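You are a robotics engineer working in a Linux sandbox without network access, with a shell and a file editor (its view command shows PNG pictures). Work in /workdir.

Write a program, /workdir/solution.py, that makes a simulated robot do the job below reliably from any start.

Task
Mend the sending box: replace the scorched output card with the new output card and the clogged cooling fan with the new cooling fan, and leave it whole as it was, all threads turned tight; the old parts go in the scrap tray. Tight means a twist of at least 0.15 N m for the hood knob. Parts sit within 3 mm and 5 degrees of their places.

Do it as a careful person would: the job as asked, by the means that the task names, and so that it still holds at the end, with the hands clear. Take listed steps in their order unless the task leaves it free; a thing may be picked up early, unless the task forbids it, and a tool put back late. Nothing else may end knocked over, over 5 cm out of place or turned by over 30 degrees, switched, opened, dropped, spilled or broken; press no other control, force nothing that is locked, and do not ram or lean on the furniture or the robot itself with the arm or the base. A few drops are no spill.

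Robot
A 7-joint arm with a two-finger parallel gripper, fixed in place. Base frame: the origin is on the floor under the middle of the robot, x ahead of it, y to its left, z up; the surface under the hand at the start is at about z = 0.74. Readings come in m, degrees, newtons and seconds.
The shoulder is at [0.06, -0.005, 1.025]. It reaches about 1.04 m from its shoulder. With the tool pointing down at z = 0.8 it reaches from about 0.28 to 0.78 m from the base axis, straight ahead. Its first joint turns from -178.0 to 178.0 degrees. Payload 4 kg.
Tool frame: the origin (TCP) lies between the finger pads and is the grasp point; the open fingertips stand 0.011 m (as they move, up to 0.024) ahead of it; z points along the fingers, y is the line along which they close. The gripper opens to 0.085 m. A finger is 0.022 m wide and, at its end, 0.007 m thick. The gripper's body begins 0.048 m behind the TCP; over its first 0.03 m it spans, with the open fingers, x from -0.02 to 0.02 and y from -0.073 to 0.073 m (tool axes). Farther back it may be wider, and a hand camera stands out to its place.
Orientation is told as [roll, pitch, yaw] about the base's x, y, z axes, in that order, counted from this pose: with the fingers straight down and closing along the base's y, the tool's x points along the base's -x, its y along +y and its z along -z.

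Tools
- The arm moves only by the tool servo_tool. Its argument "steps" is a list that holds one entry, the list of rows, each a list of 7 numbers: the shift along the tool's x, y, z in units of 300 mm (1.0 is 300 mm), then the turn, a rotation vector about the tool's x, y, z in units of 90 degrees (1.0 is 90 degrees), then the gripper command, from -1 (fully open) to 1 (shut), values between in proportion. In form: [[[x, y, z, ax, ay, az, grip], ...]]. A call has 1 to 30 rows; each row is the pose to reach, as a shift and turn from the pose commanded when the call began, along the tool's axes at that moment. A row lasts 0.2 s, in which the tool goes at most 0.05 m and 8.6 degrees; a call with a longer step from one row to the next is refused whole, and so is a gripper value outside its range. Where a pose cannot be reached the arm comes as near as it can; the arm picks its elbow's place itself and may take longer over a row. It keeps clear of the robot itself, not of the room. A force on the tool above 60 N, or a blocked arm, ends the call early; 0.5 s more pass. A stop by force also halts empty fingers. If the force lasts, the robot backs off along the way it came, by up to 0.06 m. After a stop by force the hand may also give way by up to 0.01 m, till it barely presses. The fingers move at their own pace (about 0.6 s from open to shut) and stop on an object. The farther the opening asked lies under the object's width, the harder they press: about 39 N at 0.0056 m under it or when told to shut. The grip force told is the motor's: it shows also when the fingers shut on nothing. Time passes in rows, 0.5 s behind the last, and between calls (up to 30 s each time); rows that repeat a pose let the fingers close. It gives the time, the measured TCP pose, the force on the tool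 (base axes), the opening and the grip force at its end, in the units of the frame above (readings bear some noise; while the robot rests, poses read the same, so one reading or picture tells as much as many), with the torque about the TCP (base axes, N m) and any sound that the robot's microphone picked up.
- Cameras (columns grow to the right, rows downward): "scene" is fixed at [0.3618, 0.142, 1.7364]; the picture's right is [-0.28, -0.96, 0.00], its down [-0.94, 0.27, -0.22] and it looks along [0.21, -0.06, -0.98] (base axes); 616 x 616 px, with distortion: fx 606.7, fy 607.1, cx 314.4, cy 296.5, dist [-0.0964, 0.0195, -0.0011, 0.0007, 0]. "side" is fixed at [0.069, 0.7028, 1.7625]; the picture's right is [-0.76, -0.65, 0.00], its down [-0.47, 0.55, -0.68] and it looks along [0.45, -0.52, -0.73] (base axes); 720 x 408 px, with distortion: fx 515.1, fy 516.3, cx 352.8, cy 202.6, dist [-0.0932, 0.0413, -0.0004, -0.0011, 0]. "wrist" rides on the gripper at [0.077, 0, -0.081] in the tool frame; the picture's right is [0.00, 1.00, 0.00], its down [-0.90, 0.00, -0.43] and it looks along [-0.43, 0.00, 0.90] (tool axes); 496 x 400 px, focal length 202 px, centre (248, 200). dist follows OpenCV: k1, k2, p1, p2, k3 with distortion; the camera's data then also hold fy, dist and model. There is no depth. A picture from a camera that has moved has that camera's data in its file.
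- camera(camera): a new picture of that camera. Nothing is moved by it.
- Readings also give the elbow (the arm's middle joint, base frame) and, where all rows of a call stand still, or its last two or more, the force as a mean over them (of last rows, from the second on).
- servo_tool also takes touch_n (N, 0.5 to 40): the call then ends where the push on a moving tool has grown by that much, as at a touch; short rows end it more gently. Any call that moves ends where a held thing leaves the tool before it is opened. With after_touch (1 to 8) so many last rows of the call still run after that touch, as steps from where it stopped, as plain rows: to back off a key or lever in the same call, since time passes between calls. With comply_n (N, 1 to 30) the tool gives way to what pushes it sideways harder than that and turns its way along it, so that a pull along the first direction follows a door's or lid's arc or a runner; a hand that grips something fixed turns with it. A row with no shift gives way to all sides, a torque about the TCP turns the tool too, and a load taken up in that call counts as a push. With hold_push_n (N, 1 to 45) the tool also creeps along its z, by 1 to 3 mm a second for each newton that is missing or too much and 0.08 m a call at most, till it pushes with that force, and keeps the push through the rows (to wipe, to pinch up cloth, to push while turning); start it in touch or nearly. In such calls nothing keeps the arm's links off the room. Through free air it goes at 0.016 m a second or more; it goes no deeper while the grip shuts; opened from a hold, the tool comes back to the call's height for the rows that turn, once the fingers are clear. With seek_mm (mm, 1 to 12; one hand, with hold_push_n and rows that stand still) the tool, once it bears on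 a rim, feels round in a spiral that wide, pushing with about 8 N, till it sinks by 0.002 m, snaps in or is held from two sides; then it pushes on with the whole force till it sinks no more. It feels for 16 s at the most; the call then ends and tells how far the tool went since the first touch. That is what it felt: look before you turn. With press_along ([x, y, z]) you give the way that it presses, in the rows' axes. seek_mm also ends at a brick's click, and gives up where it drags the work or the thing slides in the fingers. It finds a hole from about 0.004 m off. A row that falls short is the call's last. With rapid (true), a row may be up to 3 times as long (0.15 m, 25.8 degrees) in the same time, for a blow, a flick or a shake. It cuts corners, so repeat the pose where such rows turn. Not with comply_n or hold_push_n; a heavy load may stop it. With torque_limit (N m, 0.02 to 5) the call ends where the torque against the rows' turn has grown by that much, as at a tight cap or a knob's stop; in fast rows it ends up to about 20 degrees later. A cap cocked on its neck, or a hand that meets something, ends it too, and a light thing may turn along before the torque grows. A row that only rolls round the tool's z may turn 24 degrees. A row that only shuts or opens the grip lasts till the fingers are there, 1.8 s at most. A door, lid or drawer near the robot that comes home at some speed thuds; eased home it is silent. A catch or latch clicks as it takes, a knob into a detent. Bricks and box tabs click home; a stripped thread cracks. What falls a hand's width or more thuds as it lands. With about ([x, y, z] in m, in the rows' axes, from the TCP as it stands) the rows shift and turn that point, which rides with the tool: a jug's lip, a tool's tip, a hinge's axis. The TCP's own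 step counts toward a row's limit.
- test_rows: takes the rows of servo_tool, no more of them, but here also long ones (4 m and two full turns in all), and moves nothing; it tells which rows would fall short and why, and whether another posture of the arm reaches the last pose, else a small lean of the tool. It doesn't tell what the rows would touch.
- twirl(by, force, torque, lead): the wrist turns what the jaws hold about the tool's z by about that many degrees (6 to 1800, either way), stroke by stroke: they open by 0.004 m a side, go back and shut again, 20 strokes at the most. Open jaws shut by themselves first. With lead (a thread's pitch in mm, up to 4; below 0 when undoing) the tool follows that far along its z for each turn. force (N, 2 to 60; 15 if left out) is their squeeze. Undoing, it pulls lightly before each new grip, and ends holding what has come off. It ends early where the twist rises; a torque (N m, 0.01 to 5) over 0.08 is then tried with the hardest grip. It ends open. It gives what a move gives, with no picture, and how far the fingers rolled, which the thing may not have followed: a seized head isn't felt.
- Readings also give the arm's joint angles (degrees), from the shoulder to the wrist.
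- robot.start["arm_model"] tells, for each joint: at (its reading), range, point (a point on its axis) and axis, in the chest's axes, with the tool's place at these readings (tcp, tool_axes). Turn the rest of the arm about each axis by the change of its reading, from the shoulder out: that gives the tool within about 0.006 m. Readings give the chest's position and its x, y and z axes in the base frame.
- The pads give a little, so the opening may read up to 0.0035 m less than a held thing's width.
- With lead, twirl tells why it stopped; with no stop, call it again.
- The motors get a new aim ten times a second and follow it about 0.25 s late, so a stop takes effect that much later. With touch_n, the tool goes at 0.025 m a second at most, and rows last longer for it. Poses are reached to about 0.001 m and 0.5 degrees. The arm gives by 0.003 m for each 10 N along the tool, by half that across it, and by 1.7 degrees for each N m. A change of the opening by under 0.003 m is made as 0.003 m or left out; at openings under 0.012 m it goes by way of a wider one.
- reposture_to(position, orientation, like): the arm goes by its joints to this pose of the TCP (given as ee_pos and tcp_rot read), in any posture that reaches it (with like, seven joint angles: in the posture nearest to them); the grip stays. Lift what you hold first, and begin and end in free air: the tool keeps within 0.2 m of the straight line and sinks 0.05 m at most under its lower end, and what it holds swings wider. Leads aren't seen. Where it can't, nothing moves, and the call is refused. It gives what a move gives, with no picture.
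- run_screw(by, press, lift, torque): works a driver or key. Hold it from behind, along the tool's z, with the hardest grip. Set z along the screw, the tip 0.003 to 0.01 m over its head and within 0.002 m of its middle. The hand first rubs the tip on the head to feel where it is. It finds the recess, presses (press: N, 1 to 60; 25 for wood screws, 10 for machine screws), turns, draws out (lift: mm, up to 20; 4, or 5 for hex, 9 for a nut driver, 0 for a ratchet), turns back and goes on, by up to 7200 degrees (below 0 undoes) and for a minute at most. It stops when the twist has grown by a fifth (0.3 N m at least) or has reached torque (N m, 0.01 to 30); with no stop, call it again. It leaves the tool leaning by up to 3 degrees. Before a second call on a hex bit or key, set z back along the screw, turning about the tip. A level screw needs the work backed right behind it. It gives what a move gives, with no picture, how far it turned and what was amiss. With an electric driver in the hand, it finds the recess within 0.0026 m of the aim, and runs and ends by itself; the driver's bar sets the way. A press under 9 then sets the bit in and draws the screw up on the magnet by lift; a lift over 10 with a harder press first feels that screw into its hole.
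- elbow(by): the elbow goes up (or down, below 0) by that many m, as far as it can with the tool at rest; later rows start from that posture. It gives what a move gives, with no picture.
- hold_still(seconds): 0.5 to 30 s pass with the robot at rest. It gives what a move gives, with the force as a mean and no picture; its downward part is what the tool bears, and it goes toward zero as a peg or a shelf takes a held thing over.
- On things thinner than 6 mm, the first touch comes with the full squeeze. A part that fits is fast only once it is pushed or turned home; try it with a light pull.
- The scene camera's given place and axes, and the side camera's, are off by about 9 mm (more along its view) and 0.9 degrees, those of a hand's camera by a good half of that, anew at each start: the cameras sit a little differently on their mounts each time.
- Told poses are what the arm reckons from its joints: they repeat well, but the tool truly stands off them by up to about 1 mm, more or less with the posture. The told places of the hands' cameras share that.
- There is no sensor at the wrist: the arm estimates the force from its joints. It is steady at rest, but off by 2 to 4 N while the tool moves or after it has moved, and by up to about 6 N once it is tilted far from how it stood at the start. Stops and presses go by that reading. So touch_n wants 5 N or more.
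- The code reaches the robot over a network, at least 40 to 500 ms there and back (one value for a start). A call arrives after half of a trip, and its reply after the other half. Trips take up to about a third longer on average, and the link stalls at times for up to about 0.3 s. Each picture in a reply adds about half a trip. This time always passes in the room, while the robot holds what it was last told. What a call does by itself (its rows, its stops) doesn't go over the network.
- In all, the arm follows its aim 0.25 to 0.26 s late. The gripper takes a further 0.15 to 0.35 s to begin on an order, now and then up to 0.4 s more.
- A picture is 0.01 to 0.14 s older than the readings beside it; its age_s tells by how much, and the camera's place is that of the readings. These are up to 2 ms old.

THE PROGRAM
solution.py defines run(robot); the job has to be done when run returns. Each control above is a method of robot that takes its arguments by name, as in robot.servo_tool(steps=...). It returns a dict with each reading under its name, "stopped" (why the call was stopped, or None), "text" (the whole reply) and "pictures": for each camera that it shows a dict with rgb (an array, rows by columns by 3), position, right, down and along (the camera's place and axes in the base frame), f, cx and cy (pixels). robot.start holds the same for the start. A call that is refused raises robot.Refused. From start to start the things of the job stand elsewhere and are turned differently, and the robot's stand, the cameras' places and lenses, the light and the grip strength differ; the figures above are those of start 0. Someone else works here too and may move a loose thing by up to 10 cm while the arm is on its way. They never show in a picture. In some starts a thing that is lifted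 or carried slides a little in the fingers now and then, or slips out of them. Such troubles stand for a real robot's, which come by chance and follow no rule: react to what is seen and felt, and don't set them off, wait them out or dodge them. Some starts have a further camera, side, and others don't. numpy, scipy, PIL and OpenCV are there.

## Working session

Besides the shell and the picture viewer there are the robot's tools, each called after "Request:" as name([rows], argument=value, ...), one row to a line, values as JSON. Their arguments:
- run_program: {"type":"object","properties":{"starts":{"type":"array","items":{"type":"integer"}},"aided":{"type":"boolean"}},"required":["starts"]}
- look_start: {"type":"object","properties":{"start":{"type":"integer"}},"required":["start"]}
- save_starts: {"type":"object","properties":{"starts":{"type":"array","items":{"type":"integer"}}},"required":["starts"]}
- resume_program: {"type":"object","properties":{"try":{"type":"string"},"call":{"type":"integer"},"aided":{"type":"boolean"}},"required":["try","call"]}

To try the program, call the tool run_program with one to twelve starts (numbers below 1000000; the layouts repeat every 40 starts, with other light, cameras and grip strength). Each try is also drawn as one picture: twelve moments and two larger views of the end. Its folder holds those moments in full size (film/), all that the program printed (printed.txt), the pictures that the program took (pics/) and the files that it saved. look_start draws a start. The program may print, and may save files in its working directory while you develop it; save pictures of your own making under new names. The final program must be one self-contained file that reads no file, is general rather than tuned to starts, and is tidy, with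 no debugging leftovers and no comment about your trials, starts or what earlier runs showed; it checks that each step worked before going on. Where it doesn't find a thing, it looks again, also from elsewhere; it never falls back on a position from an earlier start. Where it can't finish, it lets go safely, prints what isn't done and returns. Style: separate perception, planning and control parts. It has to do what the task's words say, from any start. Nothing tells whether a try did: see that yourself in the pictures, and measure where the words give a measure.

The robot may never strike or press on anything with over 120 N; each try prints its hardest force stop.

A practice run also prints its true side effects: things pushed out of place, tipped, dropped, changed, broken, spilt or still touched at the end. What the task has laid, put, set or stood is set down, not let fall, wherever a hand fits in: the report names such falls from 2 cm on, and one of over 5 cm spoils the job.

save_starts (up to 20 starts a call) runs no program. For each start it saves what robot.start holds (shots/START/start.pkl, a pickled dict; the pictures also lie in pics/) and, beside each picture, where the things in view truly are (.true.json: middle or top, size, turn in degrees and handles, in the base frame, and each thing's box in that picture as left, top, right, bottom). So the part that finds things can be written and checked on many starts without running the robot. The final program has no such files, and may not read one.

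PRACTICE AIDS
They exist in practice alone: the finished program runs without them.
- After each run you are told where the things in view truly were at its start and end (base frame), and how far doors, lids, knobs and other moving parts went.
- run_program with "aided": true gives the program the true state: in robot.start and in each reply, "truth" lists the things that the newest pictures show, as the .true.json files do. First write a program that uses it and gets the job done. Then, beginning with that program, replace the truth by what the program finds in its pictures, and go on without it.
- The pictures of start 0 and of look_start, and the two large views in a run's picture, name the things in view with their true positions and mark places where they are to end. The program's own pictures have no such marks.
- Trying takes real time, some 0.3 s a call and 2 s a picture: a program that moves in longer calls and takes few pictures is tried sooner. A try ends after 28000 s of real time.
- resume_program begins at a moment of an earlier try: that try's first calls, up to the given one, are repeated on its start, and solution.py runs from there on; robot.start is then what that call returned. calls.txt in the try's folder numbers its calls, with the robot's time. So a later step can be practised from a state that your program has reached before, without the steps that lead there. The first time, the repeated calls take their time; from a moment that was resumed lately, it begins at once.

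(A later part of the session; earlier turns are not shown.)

```bash
cd /workdir && cat src/35_scene.py src/40_planning.py
```

```text
# ======================================================================
# Perception: questions about the scene
# ======================================================================

def calibrate(pictures, box):
    """The hand camera's true place on its mount and the closed box's fit, from views all round it."""
    fit = fit_outline(pictures, CLOSED_SHAPE, lambda x, _: box.nudged([*x[:3], 0, 0, x[3]]),
                      (10, 10, 3, 3, 6, 6, 6, 1, 1, 1), (28, 18, 12, 7, 4, 2, 2),
                      mount=lambda x: CAMERA_MOUNT.nudged(x[4:]))
    mount = CAMERA_MOUNT.nudged(fit.x[4:])
    for picture in pictures:
        picture.eye = picture.tool @ mount
    return mount, fit


def colour_share(pictures, colour, points, covers=()):
    """How much of a colour shows at these points, over all pictures; NaN if they are hidden."""
    values = np.concatenate([picture.lookup(picture.likeness(colour), points)[picture.shows(points, covers)]
                             for picture in pictures])
    return float(values.mean()) if len(values) else np.nan


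def card_blueness(pictures, pose):
    """How much of a standing card's board, below and beside the tab, is still blue."""
    board = vec(*[(0, y, z) for y in np.linspace(-0.02, 0.02, 9) for z in (-0.008, -0.004, 0.0)])
    return colour_share(pictures, "blue", pose.to_world(board), [([CARD_TAB], pose)])


def plain_bench(pictures, points):
    """For each point of the bench's level: how surely some picture shows bare bench there."""
    plain = []
    for picture in pictures:
        odd = np.max([picture.likeness(colour) for colour in ("blue", "yellow", "red")], axis=0)
        odd = np.maximum(odd, ramp(picture.rgb.mean(axis=2), 0.45, 0.3))
        plain.append(np.nan_to_num(picture.lookup(picture.blanked(1 - odd), points), nan=0.0))
    return np.max(plain, axis=0)


def bench_edge(pictures, centre, directions):
    """The bench's edge that lies in about one of these directions: (outward normal, offset) or None."""
    images = [picture.blanked(picture.likeness("level")) for picture in pictures]
    out, along = np.meshgrid(np.arange(0.12, 0.5, 0.004), np.linspace(-0.25, 0.25, 40), indexing="ij")
    strongest, edge = 0.08, None
    for direction in directions:
        normal = toward(direction)
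        points = centre + out[..., None] * normal + along[..., None] * toward(direction + 90)
        levels = np.concatenate([picture.lookup(image, points) for picture, image in zip(pictures, images)], axis=1)
        for distance, steps in zip(out[1:-1, 0], levels[2:] - levels[:-2]):
            steps = steps[np.isfinite(steps)]
            if len(steps) > 25 and abs(np.median(steps)) > strongest:
                strongest, edge = abs(np.median(steps)), (normal, normal @ centre + distance)
    return edge


def shape_in_hand(kind, held):
    """The shape to look for in the hand. A card held by its tab shows end on."""
    if kind is NEW_CARD and abs(held.R[1, 0]) > 0.7:
        return CARD_END_ON, about_z(0 if held.R[0, 1] > 0 else 180)
    return kind.shape, UPRIGHT


def pose_in_hand(kind, picture, held, others, widely):
    """Refit a held thing's pose in the tool frame, widely if it may have slid or pivoted far."""
    shape, flip = shape_in_hand(kind, held)
    held = Pose(held.p, held.R @ flip)

    def refit(start, doubt, reaches):
        fit = fit_outline([picture], shape, lambda x, _: picture.tool @ start.nudged(x), doubt, reaches, others,
                          lookalikes(others, shape[0].colour))
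        return fit._replace(pose=start.nudged(fit.x))

    def rating(fit):
        pose = picture.tool @ fit.pose
        return (fit.support * min(fit.count / 20, 1) + evidence.score(pose.p[None], pose.R, 0.002)[0]
                - 0.003 * fit.pose.gap(held)[1] - 10 * fit.pose.gap(held)[0])

    if kind is KNOB:    # one view of a round thing tells only how far it sits off the fingers' middle
        return refit(held, (3, 0.2, 0.1, 0.1, 0.1, 0.1), (8, 4, 2, 2))
    fits = [refit(held, (1.0, 0.3, 0.7, 0.3, 1.5, 0.3), (3, 2, 2))]
    if widely:
        evidence = Evidence([picture], shape, others)
        slides = disc(np.zeros(3), 0.012, 0.0015)[:, [0, 2, 1]]
        attitudes = [picture.tool.R @ turn([0, pivot, 0]) @ held.R for pivot in range(-36, 37, 4)]
        starts = evidence.best(picture.tool.to_world(held.p + slides), attitudes, 0.002, 3)
        fits += [refit(start, (3, 0.3, 3, 0.3, 6, 0.3), (6, 4, 2, 2))
                 for start in [held] + [picture.tool.inverse() @ pose for pose in starts]]
    best = max(fits, key=rating) if widely else fits[0]
    return best._replace(pose=Pose(best.pose.p, best.pose.R @ flip))


def knob_the_right_way(pictures, pose):
    """The knob's pose, or its pose end for end, so that the threaded hole is in its foot."""
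    def hole(side):
        facing = [picture for picture in pictures if side * unit(pose.to_local(picture.eye.p))[2] > 0.25]
        face = pose.to_world(disc(UP * side * 0.008, 0.002, 0.001))
        share = colour_share(facing, "yellow", face) if facing else np.nan
        return 0.5 if np.isnan(share) else 1 - share
    return pose @ Pose(R=turn([180, 0, 0])) if hole(1) > hole(-1) else pose


# ======================================================================
# Planning
# ======================================================================

class Reach:
    """What the arm can reach, reckoned with its elbow up."""

    def __init__(self, start):
        model = start["arm_model"]
        shoulder, elbow, wrist, tcp = (vec(*p) for p in (*model["point"][1:6:2], model["tcp"]))
        self.shoulder = vec(*start["chest position"]) + shoulder
        self.upper, self.fore = np.linalg.norm(elbow - shoulder), np.linalg.norm(wrist - elbow)
        self.hand = np.linalg.norm(tcp - wrist)
        self.longest = self.upper + self.fore - 0.012

    def bearing(self, point):
        return heading(point - self.shoulder)

    def _to_wrist(self, tool):
        return tool.ahead(-self.hand).p - self.shoulder

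    def wrist_angles(self, tool):
        """How far the wrist bends, and how far its last joint is from the middle of its range."""
        line = self._to_wrist(tool)
        span = min(np.linalg.norm(line), self.longest)
        along = (span ** 2 + self.upper ** 2 - self.fore ** 2) / (2 * span)
        upward = unit(UP - unit(line) * unit(line)[2])
        forearm = unit(line) * (span - along) - upward * np.sqrt(max(self.upper ** 2 - along ** 2, 0.0))
        return (angle_between(forearm, tool.R[:, 2]),
                angle_between(np.cross(tool.R[:, 2], forearm), tool.R[:, 1]))

    def allows(self, tool):
        bend, roll = self.wrist_angles(tool)
        return np.linalg.norm(self._to_wrist(tool)) <= self.longest and 12 < bend < 112 and roll < 150

    def nearest(self, tool):
        """The pose itself, or drawn level toward the shoulder until it is in reach."""
        line = self._to_wrist(tool)
        excess = np.hypot(*line[:2]) - np.sqrt(max(self.longest ** 2 - line[2] ** 2, 0.01))
        return tool.shifted(-max(excess, 0.0) * unit(line * (1, 1, 0)))

    def glide(self, start, goal, step, roll=0.0):
        """Poses from start to goal, turning the way that keeps the last joint (now at roll) in range."""
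        (yaw, lean), (goal_yaw, goal_lean) = yaw_and_lean(start), yaw_and_lean(goal)
        swing = wrap(goal_yaw - yaw)
        if abs(swing) > 10 or start.gap(goal)[0] > 0.05:
            middle = self.bearing(start.p) + 180
            goal_middle = middle + wrap(self.bearing(goal.p) + 180 - middle)
            swing = goal_middle + wrap(goal_yaw - goal_middle) - (middle + roll + wrap(yaw - middle - roll))
        count = int(np.ceil(max(1, start.gap(goal)[0] / step, (abs(swing) + np.linalg.norm(goal_lean - lean)) / 8)))
        return [hand_pose(start.p + (goal.p - start.p) * t, yaw + swing * t, lean + (goal_lean - lean) * t)
                for t in np.arange(1, count + 1) / count]


class Bench:
    """The work bench and what is believed to stand on it."""

    LEAFLET_GAP, LEAFLET_SLOPE, LOOSE_HEIGHT = 0.175, 0.5, 0.084

    def __init__(self):
        self.level = BENCH_LEVEL
        self.box, self.hood, self.knob = Thing("box", BOX), Thing("hood", HOOD), Thing("hood knob", KNOB)
        self.new_card, self.old_card = Thing("new card", NEW_CARD), Thing("scorched card", OLD_CARD)
        self.new_fan, self.old_fan = Thing("new fan", NEW_FAN), Thing("clogged fan", OLD_FAN)
        self.sound_card, self.holder = Thing("sound card", NEW_CARD), Thing("spares holder", HOLDER)
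        self.tray, self.puller = Thing("scrap tray", TRAY), Thing("module puller", PULLER)
        self.things = [value for value in vars(self).values() if isinstance(value, Thing)]
        self.seats = {}
        self.front = None       # frame at the box as first seen, x pointing away from the robot
        self.edges = []
        self.blocked = []       # places that looked free and were not

    def under(self, pose):
        """The upright pose on the bench under a pose."""
        return standing(pose.p, pose.yaw).at_height(self.level)

    def place_box(self, pose):
        self.box.pose = pose
        for thing, seat in self.seats.items():
            thing.pose = pose @ seat

    def seat(self, thing, seat):
        self.seats[thing] = seat
        thing.pose = self.box.pose @ seat

    def lose(self, thing, near):
        self.seats.pop(thing, None)
        thing.pose, thing.last = None, near

    def in_tray(self, thing):
        return bool(np.all(np.abs(self.tray.pose.to_local(thing.pose.p)) < (0.075, 0.055, 0.04)))

    def stands_free(self, thing):
        """Whether a thing stands upright on the bench with room round it."""
        corners = corners_of(thing.kind.shape, thing.pose)
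        return (thing.pose.tilt < 3 and corners[:, 2].min() < self.level + 0.003
                and self.on_bench(corners).all() and self.room(corners, [thing]) > 0.03)

    def solids(self, but=()):
        return [(thing.kind.shape, thing.pose) for thing in self.things if thing.pose is not None and thing not in but]

    def on_bench(self, points, margin=0.0):
        """Which points lie inside the bench's edges and in front of the leaflet."""
        inside = self.front.to_local(points)[:, 0] < self.LEAFLET_GAP + 0.03 - margin
        for normal, offset in self.edges:
            inside &= points @ normal < offset - margin
        return inside

    def _leaflet_room(self, points):
        """Distance to the slanted plane behind the box that the hand stays in front of."""
        loose = [self.front.to_local(thing.pose.p)[0] + 0.025 for thing in self.things if thing.pose is not None]
        local = self.front.to_local(points)
        room = max([self.LEAFLET_GAP, *loose]) + self.LEAFLET_SLOPE * local[:, 2] - local[:, 0]
        return room.min() / np.hypot(1, self.LEAFLET_SLOPE)

    def room(self, points, but=()):
        """The least distance from the points to anything on the bench."""
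        least = 1.0 if self.front is None else self._leaflet_room(points)
        points = points[points[:, 2] < self.level + 0.13]
        for shape, pose in self.solids(but):
            local = pose.to_local(points)
            local = local[np.abs(local).max(axis=1) < 0.16]
            if len(local):
                least = min(least, *(part.distance(local).min() for part in shape))
        return least

    def clear_of_all(self, points):
        """Whether the points are over all loose things and well off all that is known."""
        return points[:, 2].min() > self.level + self.LOOSE_HEIGHT and self.room(points) > 0.016


def raised_clear(bench, reach, tool, points):
    """The tool's pose, raised until the points (tool frame) are clear of everything."""
    while tool.p[2] < 1.1 and not bench.clear_of_all(tool.to_world(points)):
        tool = reach.nearest(tool.raised(0.01))
    return tool


def plan_route(bench, reach, start, goal, points, step, roll):
    """Poses that lead up, across and down again, with the points (tool frame) clear of everything."""
    for height in np.arange(min(start.p[2], goal.p[2]), 1.1, 0.01):
        first, last = (reach.nearest(pose.at_height(max(height, pose.p[2]))) for pose in (start, goal))
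        if all(bench.clear_of_all(pose.to_world(points)) for pose in [first, *reach.glide(first, last, 0.008, roll)[::-1]]):
            break
    across = reach.glide(first, last, step, roll)
    rise = reach.glide(start, start.at_height(first.p[2]), 0.02) if first.p[2] > start.p[2] + 1e-4 else []
    sink = reach.glide(goal.at_height(last.p[2]), goal, 0.02) if last.p[2] > goal.p[2] + 1e-4 else []
    legs = [[reach.nearest(pose) for pose in leg] for leg in (rise, across, sink) if leg]
    return [pose for leg in legs for pose in leg + leg[-1:]]


def view_poses(reach, point, swings=(-50, 50), height=0.10):
    """Tool poses from which the hand camera looks at a point from several sides."""
    return [reach.nearest(hand_pose(point + UP * height, reach.bearing(point) + 180 + swing)) for swing in swings]


def close_views(reach, thing, height):
    """Two tool poses from which the hand camera sees a thing's broad side, with a good base between."""
    centre, thinnest = thing.pose.p, thing.pose.R[:, np.argmin(thing.kind.shape[0].half)]
    swings = np.arange(-135, 136, 15)
    poses = view_poses(reach, centre, swings, height)
    lines = [unit((pose @ CAMERA_MOUNT).p - centre) for pose in poses]
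    merit = [min(abs(line @ thinnest), 0.4) - 0.0005 * abs(swing) for line, swing in zip(lines, swings)]
    pairs = [(i, j) for i, j in itertools.combinations(range(len(poses)), 2) if swings[j] - swings[i] <= 120]
    best = max(pairs, key=lambda pair: sum(merit[i] for i in pair) + 0.6 * np.linalg.norm(lines[pair[0]] - lines[pair[1]]))
    return [poses[i] for i in best]


# A grip: its dislike, the tool's pose in the thing's frame, the thing's width there, and the
# opening that the jaws come with.
Grip = namedtuple("Grip", "dislike tool width opening")
# How to take a thing: the dislike, its pose (of those that look alike), and the grip.
Move = namedtuple("Move", "dislike pose grip")
APPROACH = 0.045
STEEPEST_LEAN = 62


def usual_grips(holds):
    for hold in holds:
        for side, lean, depth in itertools.product((-90, 90), hold.leans, hold.depths):
            tool = hand_pose((0, 0, hold.pivot), hold.across + side, lean_toward(hold.across + 90, lean))
            yield Grip(hold.cost + 2 * (hold.depths[0] - depth), tool.ahead(depth / 1000 - fingertip_lead(hold.width)),
                       hold.width, hold.width + 2 * hold.room)


def makeshift_grips(shape, pose):
    """Grips from above on any two opposite faces of a thing at this pose, down to a pinch on a corner."""
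    size, normals = shape[0].half.max(), shape[0].normals
    skin = np.vstack([part.skin(size / 30) for part in shape])
    for closing in normals[normals @ (1.0, 0.01, 1e-4) > 0]:
        steepest = unit(np.cross(closing, np.cross(-pose.R[2], closing)))
        if abs(closing @ pose.R[2]) > 0.85:
            continue
        for lean, aside in itertools.product(range(-50, 51, 10), (0.0, -0.4, 0.4, -0.8, 0.8, -1.1, 1.1)):
            fingers = turn(lean * closing) @ steepest
            axes = np.c_[np.cross(closing, fingers), closing, fingers]
            lane = skin @ axes
            lane = lane[np.abs(lane[:, 0] - aside * size) < 0.010]
            for depth in (0.018, 0.013, 0.010, 0.008, 0.006, 0.005, 0.004, 0.003) if len(lane) else ():
                tip = lane[:, 2].min() + depth
                pinched = lane[lane[:, 2] < tip]
                width, middle = np.ptp(pinched[:, 1]), (pinched[:, 1].max() + pinched[:, 1].min()) / 2
                bite, span = (lambda touched: (tip - touched[:, 2].min(), np.ptp(touched[:, 0])))(
                    pinched[np.abs(pinched[:, 1] - middle) > width / 2 - 0.0012])
                if width > 0.07 or bite < 0.002 or bite * span < 2e-5:
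                    continue
                tool = Pose(axes @ (aside * size, middle, tip - fingertip_lead(width)), axes)
                for (room, cramped), turned in itertools.product(((0.007, 0), (0.003, 25)), HALF_TURNS):
                    yield Grip(0.002 / (bite * span) + 15 * abs(aside) + cramped, tool @ Pose(R=turned),
                               width, max(width + 2 * room, 0.012))


def easy_poses(reach, poses):
    """Those of the (dislike, tool pose, ...) entries that are in reach, with the dislike of their awkwardness added."""
    for cost, tool, *rest in poses:
        lean = angle_between(tool.R[:, 2], -UP)
        if lean < STEEPEST_LEAN and reach.allows(tool) and reach.allows(tool.raised(0.025)):
            yield (cost + lean / 2 + 0.02 * reach.wrist_angles(tool)[1], tool, *rest)


def hand_fits(bench, thing, tool, grip, margin=0.002):
    """Whether the hand can come to this pose and close or open there."""
    for opening, back in ((grip.width, 0.0), (grip.opening, 0.0), (grip.opening, 0.02), (grip.opening, APPROACH)):
        points = tool.ahead(-back).to_world(hand_points(round(1000 * opening)))
        if points[:, 2].min() < bench.level + 0.0005 or bench.room(points, [thing]) < margin:
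            return False
    return True


def plan_set_down(bench, reach, thing, grip, goals):
    """The best of the goals, each a (dislike, pose), for a thing in this grip; None if none will do."""
    options = easy_poses(reach, [(cost, goal @ grip.tool, goal) for cost, goal in goals])
    return next(((cost, goal) for cost, tool, goal in sorted(options, key=lambda option: option[0])
                 if hand_fits(bench, thing, tool, grip)), None)


def plan_move(bench, reach, thing, pose, goals, firmly=False):
    """The best way to grip a thing at this pose and take it to one of the goals; None if there is none."""
    poses = [pose @ Pose(R=symmetry) for symmetry in thing.kind.turns]
    grips = usual_grips(hold for hold in thing.kind.holds if hold.firm or not firmly)
    picks = easy_poses(reach, [(grip.dislike, alike @ grip.tool, alike, grip) for grip in grips for alike in poses])
    set_down = functools.lru_cache(maxsize=None)(lambda grip: plan_set_down(bench, reach, thing, grip, goals))
    least, best = min(cost for cost, _ in goals), None
    for cost, tool, alike, grip in sorted(picks, key=lambda pick: pick[0]):
        if best and cost + least >= best.dislike:
            break
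        ending = hand_fits(bench, thing, tool, grip) and set_down(grip)
        if ending and (best is None or cost + ending[0] < best.dislike):
            best = Move(cost + ending[0], alike, grip)
    return best


def plan_rescue(bench, reach, thing):
    """The best way to get hold of a thing at all; None if there is none."""
    grips = makeshift_grips(thing.kind.shape, thing.pose)
    picks = sorted(easy_poses(reach, [(grip.dislike, thing.pose @ grip.tool, grip) for grip in grips]),
                   key=lambda pick: pick[0])
    return next((Move(cost, thing.pose, grip) for margin in (0.002, 0.0) for cost, tool, grip in picks
                 if hand_fits(bench, thing, tool, grip, margin)), None)


def rate_stations(bench, reach, thing, stations, goals, firmly):
    """The stations, with the dislike of going on from each to one of the goals added."""
    onward = [plan_move(bench, reach, thing, pose, goals, firmly) for _, pose in stations]
    return [(cost + (move.dislike if move else 300), pose) for (cost, pose), move in zip(stations, onward)]


def free_spots(bench, reach, thing, pictures, wish):
    """Points of bare bench with room for a thing, each with its dislike, the best first."""
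    large = thing is bench.hood
    half = thing.kind.shape[0].half[:2] + 0.004 if large else np.full(2, thing.kind.shape[0].half.max() + 0.004)
    foot = vec(*[(x, y, 0) for x in np.linspace(-half[0], half[0], 9) for y in np.linspace(-half[1], half[1], 9)])
    spots = disc(wish, 0.3, 0.0125)
    spots = spots[np.abs(np.linalg.norm((spots - reach.shoulder)[:, :2], axis=1) - 0.495) < 0.165]
    points = (spots[:, None] + foot @ bench.front.R.T).reshape(-1, 3)
    unfit = 600 * (1 - plain_bench(pictures, points)) + 2000 * ~bench.on_bench(points, 0.0 if large else 0.04)
    cost = 300 * np.linalg.norm(spots - wish, axis=1) + unfit.reshape(len(spots), -1).mean(axis=1)
    for place in bench.blocked:
        cost += 1000 * (np.linalg.norm((spots - place)[:, :2], axis=1) < half.max())
    for other in bench.things:
        if other.pose is not None and other is not thing:
            local = other.pose.to_local(points * (1, 1, 0) + UP * other.pose.p[2])
            gap = np.min([part.distance(local * (1, 1, 0) + UP * part.centre[2]) for part in other.kind.shape], axis=0)
            gap = gap.reshape(len(spots), -1).min(axis=1)
            wanted = 0.014 if large and other is bench.tray else 0.045
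            cost += 60 * ramp(gap, wanted, 0.008) + 1000 * (gap < 0.008)
    return [(cost[i], spots[i]) for i in np.argsort(cost)[:4] if cost[i] < 400]


def lays_on(thing, spots, yaws):
    """Goals for a thing to be set down on one of the spots, each a (dislike, point)."""
    goals = []
    for (cost, spot), (dislike, axes), yaw in itertools.product(spots, thing.kind.lays, yaws):
        pose = Pose(spot, about_z(yaw) @ axes)
        goals.append((cost + dislike, pose.raised(spot[2] - corners_of(thing.kind.shape, pose)[:, 2].min())))
    return goals


def tray_places(bench, thing):
    """Goals in the scrap tray, away from its walls and from what lies in it."""
    others = [other.pose.p for other in bench.things if other not in (thing, bench.tray) and other.pose is not None]
    spots = bench.tray.pose.to_world([(x, 0, TRAY_FLOOR) for x in (-0.038, 0.0, 0.038)])
    crowding = [sum(100 * ramp(np.linalg.norm((spot - other)[:2]), 0.075, 0.03) for other in others) for spot in spots]
    return lays_on(thing, list(zip(crowding + vec(0, 30, 0), spots)), bench.tray.pose.yaw + np.arange(0, 360, 90))
```

```bash
cd /workdir && cat src/50_control.py src/55_hand.py
```

```text
# ======================================================================
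# Control
# ======================================================================

class Arm:
    """Moves the tool by poses in the base frame and watches over what it holds."""

    GIVE = 0.0003       # m that the arm yields for each N along the tool

    def __init__(self, robot):
        self.robot = robot
        self.mount = CAMERA_MOUNT
        self.opening = robot.start["width"]
        self.holding = None     # width of the held thing
        self._read(robot.start)
        self._forget_aim()
        self._camera_bias = told_eye(robot.start["pictures"]["wrist"]).p - (self.pose @ CAMERA_MOUNT).p

    def _read(self, reply):
        self.reply = reply
        self.pose = Pose(reply["ee_pos"],
                         Rotation.from_euler("xyz", reply["tcp_rot"], degrees=True).as_matrix() @ FINGERS_DOWN)
        self.force = vec(*reply["ft_force"])
        self.stopped = reply["stopped"] or ""
        if self.holding and ("left the tool" in self.stopped or reply["width"] < self.holding - 0.0055):
            self.holding = None
            self._forget_aim()
            raise Dropped("the held thing slipped out of the fingers")

    def _forget_aim(self):
        """Rows count from the commanded pose, which is not told: start to estimate it anew."""
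        self.aim, self._readings = self.pose, 0

    def _refine_aim(self):
        self._readings += 1
        gain = max(1 / self._readings, 0.12)
        self.aim = Pose(self.aim.p + gain * (self.pose.p - self.aim.p),
                        turn(gain * rotvec(self.pose.R @ self.aim.R.T)) @ self.aim.R)

    @property
    def roll(self):
        return self.reply["joint angles"][6]

    def heard(self, sound):
        return any(line.startswith("heard") and sound in line for line in self.reply["text"].splitlines())

    def follow(self, poses, **options):
        """Go through the poses, one a row. Returns False if the robot stopped on the way."""
        grip = float(np.clip(1 - 2 * self.opening / FULL_OPENING, -1, 1))
        while poses:
            steps = [self.aim.inverse() @ pose for pose in poses[:30]]
            steps = steps[:1] + list(itertools.takewhile(lambda step: np.linalg.norm(rotvec(step.R)) < 165, steps[1:]))
            rows = [[*map(float, step.p / 0.3), *map(float, rotvec(step.R) / 90), grip] for step in steps]
            start, self.aim, poses = self.aim, poses[len(rows) - 1], poses[len(rows):]
            self._read(self.robot.servo_tool(steps=[rows], **options))
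            if self.stopped:
                line = unit(self.aim.p - start.p)
                self.aim = self.aim.shifted(line * (line @ (self.pose.p - self.aim.p)))
                if "touch_n" not in options or self.aim.gap(self.pose)[0] > 0.003:
                    self._forget_aim()
                return False
        return True

    def travel(self, poses):
        """Go through poses in free air and come to rest at the last."""
        goal = poses[-1]
        for _ in range(2):
            if not self.follow([*poses, goal]):
                raise Trouble("the arm was stopped: " + self.stopped)
            distance, angle = self.pose.gap(goal)
            if distance < 0.004 and angle < 2:
                return self._refine_aim()
            self._forget_aim()
            if np.linalg.norm(self.force) > 10 or distance > 0.02:
                break
            poses = self.line_to(goal, 0.004)
        raise Trouble("the arm fell short of its goal")

    def line_to(self, goal, step):
        start = self.aim
        distance, angle = start.gap(goal)
        count = int(np.ceil(max(1, distance / step, angle / 4)))
        swing = rotvec(goal.R @ start.R.T)
        return [Pose(start.p + (goal.p - start.p) * t, turn(swing * t) @ start.R) for t in np.arange(1, count + 1) / count]

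    def move(self, goal, step=0.01):
        self.travel(self.line_to(goal, step))

    def feel(self, goal, step=0.002, force=6):
        """Move straight toward the goal until something is touched. Returns whether it was."""
        return not self.follow(self.line_to(goal, step), touch_n=force)

    def seek(self, push):
        """Press down and feel round in a spiral until the held thing finds its hole."""
        self.follow([self.aim] * 2, hold_push_n=push, seek_mm=5, press_along=[*map(float, self.aim.R.T @ -UP)])
        self._forget_aim()

    def press(self, force, sound):
        """Press down step by step until just past the sound, or until the force is reached; then ease off."""
        heard = False
        for _ in range(15):
            last = heard
            self.follow([self.aim.raised(-0.003 if last else -0.002)] * 2)
            heard = heard or self.heard(sound)
            if last or self.force[2] > force:
                break
        self.follow([self.aim.raised(min(self.GIVE * max(self.force[2] - 4, 0), 0.015))] * 2)
        return heard

    def reposture(self, position, bearing):
        """Go by the joints to a place in free air, with the elbow over the arm and the wrist mid-range."""
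        try:
            self._read(self.robot.reposture_to(position=[*map(float, position)], orientation=[0, 0, wrap(bearing + 180)],
                                               like=[bearing, 20, 0, 85, 0, 75, 0]))
        except self.robot.Refused as reason:
            print(f"The arm keeps its posture: {reason}")
        self._forget_aim()

    def set_opening(self, opening):
        self.opening, self.holding = opening, None
        self.follow([self.aim] * 2)

    def close_on(self, width):
        """Shut the fingers. Returns whether they stopped on something of that width."""
        self.set_opening(0.0)
        if max(width - 0.004, 0.0008) < self.reply["width"] < width + 0.003:
            self.holding = width
        return self.holding is not None

    def twirl(self, **options):
        self.holding = None
        self._read(self.robot.twirl(**options))
        self._forget_aim()
        self.opening = 0.0 if self.reply["grip_force"] > 5 else self.reply["width"]

    def look(self, camera="wrist"):
        data = self.robot.camera(camera=camera)["pictures"][camera]
        if camera != "wrist":
            return Picture(data)
        tool = told_eye(data).shifted(-self._camera_bias) @ CAMERA_MOUNT.inverse()
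        return Picture(data, tool, self.mount, self.reply["width"])


class Hand:
    """Moves about over the bench, takes things and sets them down."""

    def __init__(self, arm, reach, bench):
        self.arm, self.reach, self.bench = arm, reach, bench
        self.thing = None       # what is held
        self.held = None        # its pose in the tool frame
        self.grip = None        # the grip that the fingers are in, until they are drawn off

    def _points(self, opening):
        """Points in the tool frame all over the hand, as it is and at this opening, and over its load."""
        widths = {int(np.clip(round(1000 * width), 0, 85)) for width in (self.arm.reply["width"], opening)}
        points = [hand_points(width)[::2] for width in widths]
        if self.thing:
            points += [self.held.to_world(part.skin(0.006)) for part in self.thing.kind.shape]
        return np.vstack(points)

    def go(self, goal, opening=FULL_OPENING, clear=False):
        """Take the tool to a pose, raised till it is clear if so asked, by a route that is clear of everything."""
        arm = self.arm
        points = self._points(arm.reply["width"] if self.thing else opening)
        goal = self.reach.nearest(goal)
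        if clear:
            goal = raised_clear(self.bench, self.reach, goal, points)
        if not self.thing:
            arm.opening = opening
        arm.travel(plan_route(self.bench, self.reach, arm.aim, goal, points, 0.025 if self.thing else 0.04, arm.roll))

    def slide(self, goal, step):
        """Take the tool straight to a pose, or as near as is in reach."""
        self.arm.travel([self.reach.nearest(pose) for pose in self.arm.line_to(goal, step)])

    def unwind(self):
        """Take up the usual posture if the arm is turned far from it or has come to a joint's end."""
        arm, reach = self.arm, self.reach
        bearing = reach.bearing(arm.pose.p)
        if abs(wrap(arm.reply["joint angles"][0] - bearing)) > 75 or "at its end" in arm.reply["text"]:
            high = reach.nearest(arm.aim.at_height(max(arm.aim.p[2], self.bench.level + 0.28)))
            arm.follow([reach.nearest(pose) for pose in arm.line_to(high, 0.02)])
            arm.reposture(reach.shoulder + 0.42 * toward(bearing) + UP * 0.05, bearing)

    def lift(self, height, step=0.004):
        self.slide(self.arm.aim.raised(height), step)

    def close_in(self, thing, grip):
        """From above, bring the open fingers round a thing."""
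        arm, tool, self.grip = self.arm, thing.pose @ grip.tool, grip
        self.slide(tool.ahead(-0.03), 0.01)
        if arm.feel(tool, step=0.004, force=8) and arm.pose.gap(tool)[0] > 0.002:
            raise Trouble(f"the fingers met something on their way to the {thing.name}")
        arm.move(tool)

    def close_on(self, thing, pose):
        """Shut the fingers on a thing at this pose; the pads centre it and square it to the closing line."""
        self.bench.lose(thing, pose)
        if not self.arm.close_on(self.grip.width):
            raise Trouble(f"the fingers did not close on the {thing.name}")
        miss = self.arm.pose.inverse() @ pose @ self.grip.tool
        square = turn(np.degrees(np.cross(miss.R[:, 1], (0, 1, 0))))
        self.thing, self.held = thing, Pose(miss.p * (1, 0, 1), square @ miss.R) @ self.grip.tool.inverse()

    def tool_for(self, pose):
        """The tool's pose that puts the held thing at this pose."""
        return pose @ self.held.inverse()

    def height_over(self, pose):
        return (self.arm.pose @ self.held).p[2] - pose.p[2]

    def best_of(self, goals):
        """The best of the goals for the present grip, as (dislike, pose); None if none will do."""
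        return plan_set_down(self.bench, self.reach, self.thing, self.grip._replace(tool=self.held.inverse()), goals)

    def choose(self, goals):
        choice = self.best_of(goals)
        if choice is None:
            raise Trouble(f"the {self.thing.name} sits too awkwardly in the fingers")
        return choice[1]

    def lower(self, goal):
        """Lower the held thing until it bears on something. Returns whether that was about at the goal."""
        self.go(self.tool_for(goal.raised(0.035)))
        if self.arm.feel(self.tool_for(goal.raised(-0.016))) and self.height_over(goal) < 0.018:
            return True
        self.lift(0.03)
        return False

    def lower_as_held(self, spot):
        """With the fingers straight down, lower the held thing over a spot until it or they touch."""
        tool = hand_pose(spot, yaw_and_lean(self.arm.aim)[0])
        tool = tool.raised(self._points(self.grip.width)[:, 2].max())
        self.go(tool.raised(0.035))
        self.arm.feel(tool.raised(-0.016))

    def let_go(self):
        """Open the fingers and draw them off."""
        arm = self.arm
        arm.set_opening(self.grip.opening)
        if self.thing:
            self.thing.pose = arm.pose @ self.held
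        self.thing = self.grip = None
        self.slide(arm.aim.ahead(-APPROACH), 0.008)

    def note_drop(self):
        if self.thing:
            self.bench.lose(self.thing, self.arm.pose @ self.held)
            self.thing = None


def believable(sighting):
    return sighting is not None and sighting.score > 0.35 and sighting.support > 0.55


def nearest_alike(pose, former, turns):
    """Of the poses that look the same, the one that is turned least from the former."""
    return min((pose @ Pose(R=symmetry) for symmetry in turns), key=lambda other: other.gap(former)[1])


class Lookout:
    """Takes the hand's camera round and keeps what is believed about the bench up to date."""

    def __init__(self, hand):
        self.hand, self.arm, self.reach, self.bench = hand, hand.arm, hand.reach, hand.bench
        self.survey = []        # pictures of the whole work area
        self.views = {}         # for each loose thing: its last sighting and the pictures of it

    def look_from(self, poses):
        pictures = []
        if self.arm.aim.gap(poses[-1])[1] < self.arm.aim.gap(poses[0])[1]:
            poses = poses[::-1]
        for pose in poses:
            self.hand.go(pose, clear=True)
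            pictures.append(self.arm.look())
        return pictures

    def overview(self, shift=(0.0, 0.0)):
        """Pictures of the whole work area from high up."""
        front = self.bench.front
        stations = ((-0.13, 0.17, 150), (-0.07, 0.02, 215), (-0.13, -0.20, 160))
        return self.look_from([hand_pose(front.to_world((x + shift[0], y + shift[1], 0.27)), front.yaw + yaw)
                               for x, y, yaw in stations])

    def _load(self, picture):
        """The held thing as a cover in a picture."""
        return [(self.hand.thing.kind.shape, picture.tool @ self.hand.held)] if self.hand.thing else []

    # ---- the box

    def discover_box(self, cameras):
        """Find the closed box, and by it the bench's level and the hand camera's true place."""
        arm, reach, bench = self.arm, self.reach, self.bench
        doubt, sighting = (8, 8, 8, 1, 1, 6), None
        for camera in cameras:
            if not believable(sighting):
                sighting = search(CLOSED_BOX, [arm.look(camera)], disc(vec(0.55, 0, bench.level), 0.55, 0.008), doubt=doubt)
        if not believable(sighting):
            bearing = wrap(reach.bearing(arm.pose.p) + 40, 120)
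            self.hand.go(hand_pose(reach.shoulder + 0.4 * toward(bearing) + UP * 0.05, bearing + 180))
            raise Trouble("the box is not in sight")
        centre = bench.under(sighting.pose).p
        bearing = reach.bearing(centre)
        swings = (-120, -40, 40, 120) if arm.roll < 0 else (120, 40, -40, -120)
        poses = view_poses(reach, centre, swings, 0.18)
        poses += [hand_pose(centre + UP * 0.17, bearing + 180 + swings[-1] * 0.75, lean_toward(bearing + side, 24))
                  for side in (-75, 75)]
        pictures = [self.look_from([pose])[0] for pose in poses]
        sighting = search(CLOSED_BOX, pictures[:1], disc(centre, 0.14, CLOSED_BOX.grain), doubt=doubt)
        if not believable(sighting):
            raise Trouble("the box is not where it seemed to be")
        mount, fit = calibrate(pictures, bench.under(sighting.pose))
        if fit.support < 0.75:
            raise Trouble("the views of the box do not agree")
        arm.mount, bench.level, self.survey = mount, fit.pose.p[2], pictures[:4]
        bench.front = standing(fit.pose.p, bearing + wrap(fit.pose.yaw - bearing, 180))
        bench.place_box(bench.front)
        bench.seat(bench.hood, HOOD_SEAT)
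        bench.seat(bench.knob, KNOB_SEAT)

    def measure_box(self, pictures):
        """Bring the box's pose up to date. Returns whether it was near where it was believed."""
        bench = self.bench
        shape, covers = BOX_SHAPE, [(thing.kind.shape, thing.pose) for thing in bench.seats]
        if bench.hood in bench.seats:
            shape, covers = [part for part in CLOSED_SHAPE if part.colour != "yellow"], []
        fit = fit_pose(pictures, shape, bench.box.pose, (3, 3, 0.3, 0.1, 0.1, 2), (8, 4, 2, 2),
                       covers + self._load(pictures[-1]))
        if fit.support > 0.6:
            bench.place_box(bench.under(fit.pose))
        return fit.support > 0.6

    def find_box(self):
        """Look for the box where it was, and round about if it has been moved. Returns the pictures."""
        bench = self.bench
        kind, turns = (CLOSED_BOX, HALF_TURNS) if bench.hood in bench.seats else (BOX, [UPRIGHT])
        for height in (0.17, 0.26):
            pictures = self.look_from(view_poses(self.reach, bench.box.pose.p, height=height))
            if self.measure_box(pictures):
                return pictures
            sighting = search(kind, pictures, disc(bench.box.pose.p, 0.15, kind.grain))
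            if believable(sighting):
                bench.place_box(nearest_alike(bench.under(sighting.pose), bench.box.pose, turns))
                if self.measure_box(pictures):
                    return pictures
        raise Trouble("the box is not to be seen")

    def check_seated(self, thing):
        """Look whether a part that was fitted is in its place. Returns how much too high it seems to sit."""
        pictures = self.find_box()
        sighting = Evidence(pictures, thing.kind.shape[:1], self.bench.solids([thing])).sighting(
            thing.pose, (2, 2, 3, 2, 2, 2), thing.kind.grain)
        if sighting.support < 0.35 or sighting.support > 0.7 and sighting.pose.gap(thing.pose)[0] > 0.004:
            self.bench.lose(thing, thing.pose)
            raise Trouble(f"the {thing.name} does not sit in its place")
        return sighting.pose.p[2] - thing.pose.p[2]

    # ---- loose things

    def seek(self, thing, pictures, centre, radius, tumbled=True, rests=None):
        """The best sighting of a thing within a radius."""
        bench, kind = self.bench, thing.kind

        def ground(step):
            points = disc(centre * (1, 1, 0) + UP * bench.level, radius, step)
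            return points[bench.on_bench(points)]

        others = bench.solids([thing])
        sightings = [search(kind, pictures, ground(kind.grain), others, rests)]
        if tumbled and kind.holds:
            places = np.vstack([ground(2 * kind.grain) + UP * height for height in np.arange(0.004, 0.11, 2 * kind.grain)])
            guesses = [pose for pose in (thing.pose, thing.last) if pose is not None]
            sightings.append(search_tumbled(kind, pictures, places, bench.level - 0.001, others, guesses))
        return max(sightings, key=merit)

    def accept(self, thing, sighting, pictures):
        """Believe a sighting; a thing that looks alike both ways round keeps the way it had."""
        bench, former = self.bench, thing.pose or thing.last
        thing.pose, self.views[thing] = sighting.pose, (sighting, pictures)
        if thing is bench.hood:
            thing.pose = nearest_alike(thing.pose, former, HALF_TURNS)
        if thing is bench.knob:
            thing.pose = knob_the_right_way(pictures, thing.pose)
        if sighting.shape is CARD_OVER_HOLDER:
            bench.holder.pose = bench.under(thing.pose)

    def inspect(self, thing, earlier=()):
        """Look closely where a thing is believed to be. Returns whether it is there."""
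        large = thing.kind.shape[0].half.max() > 0.05
        pictures = [*earlier, *self.look_from(close_views(self.reach, thing, 0.15 if large else 0.10))]
        sighting = self.seek(thing, pictures, thing.pose.p, 0.03, tumbled=False)
        if earlier or merit(sighting) < 1.4:
            sighting = self.seek(thing, pictures, thing.pose.p, 0.03)
        if believable(sighting):
            self.accept(thing, sighting, pictures)
        else:
            self.bench.lose(thing, thing.pose)
        return believable(sighting)

    def find(self, thing):
        """Look closely at a loose thing; if it is not where it was believed, look round there, then all over."""
        if thing.pose is not None and self.inspect(thing):
            return
        for shift in ([None] if thing.last else []) + [(0, 0), (0.05, 0.07), (-0.04, -0.07)]:
            if shift is None:
                centre, radius = self.bench.under(thing.last).p, 0.22
                height = 0.28 if thing is self.bench.hood else 0.17
                pictures = self.look_from(view_poses(self.reach, centre, (-110, -35, 35, 110), height))
            else:
                centre, radius, pictures = self.bench.front.p, 0.5, self.overview(shift)
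            if self.bench.hood.pose is not None:
                self.measure_box(pictures)
            sighting = self.seek(thing, pictures, centre, radius)
            if merit(sighting) > 0.6:
                self.accept(thing, sighting, pictures)
                if self.inspect(thing, pictures):
                    return
        raise GiveUp(f"the {thing.name} is not to be found")

    def locate(self, thing):
        if thing in self.bench.seats:
            self.find_box()
        else:
            self.find(thing)

    def confirm(self, thing):
        """One more look from where the hand is. Returns whether the thing is about where it was believed."""
        former, picture = thing.pose, self.arm.look()
        if thing in self.bench.seats:
            seen = self.measure_box([picture])
            thing.pose = nearest_alike(thing.pose, former, thing.kind.turns)
            return seen
        sighting, views = self.views[thing]
        others = self.bench.solids([thing]) + self._load(picture)
        alone, jointly = (fit_pose(pictures, sighting.shape, former, np.minimum(sighting.doubt, 1), (3, 2, 2), others,
                                   lookalikes(others, sighting.shape[0].colour))
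                          for pictures in ([picture], [*views, picture]))
        seen = alone.support > 0.5 or alone.count < 8
        if seen:
            thing.pose = jointly.pose
        return seen

    # ---- the held thing

    def check_grip(self, picture, widely=False):
        """Refit how the held thing sits in the fingers. Returns whether the picture shows that well."""
        hand = self.hand
        fit = pose_in_hand(hand.thing.kind, picture, hand.held, self.bench.solids(), widely)
        sure = fit.count >= 12 and fit.support > (0.55 if widely else 0.72)
        if sure:
            hand.held = fit.pose
        return sure

    def measure_grip(self, spot):
        """Hold the thing over a spot of bare bench to see how it sits in the fingers."""
        self.hand.go(hand_pose(spot + UP * 0.09, yaw_and_lean(self.arm.aim)[0]))
        return self.check_grip(self.arm.look(), widely=True)
```

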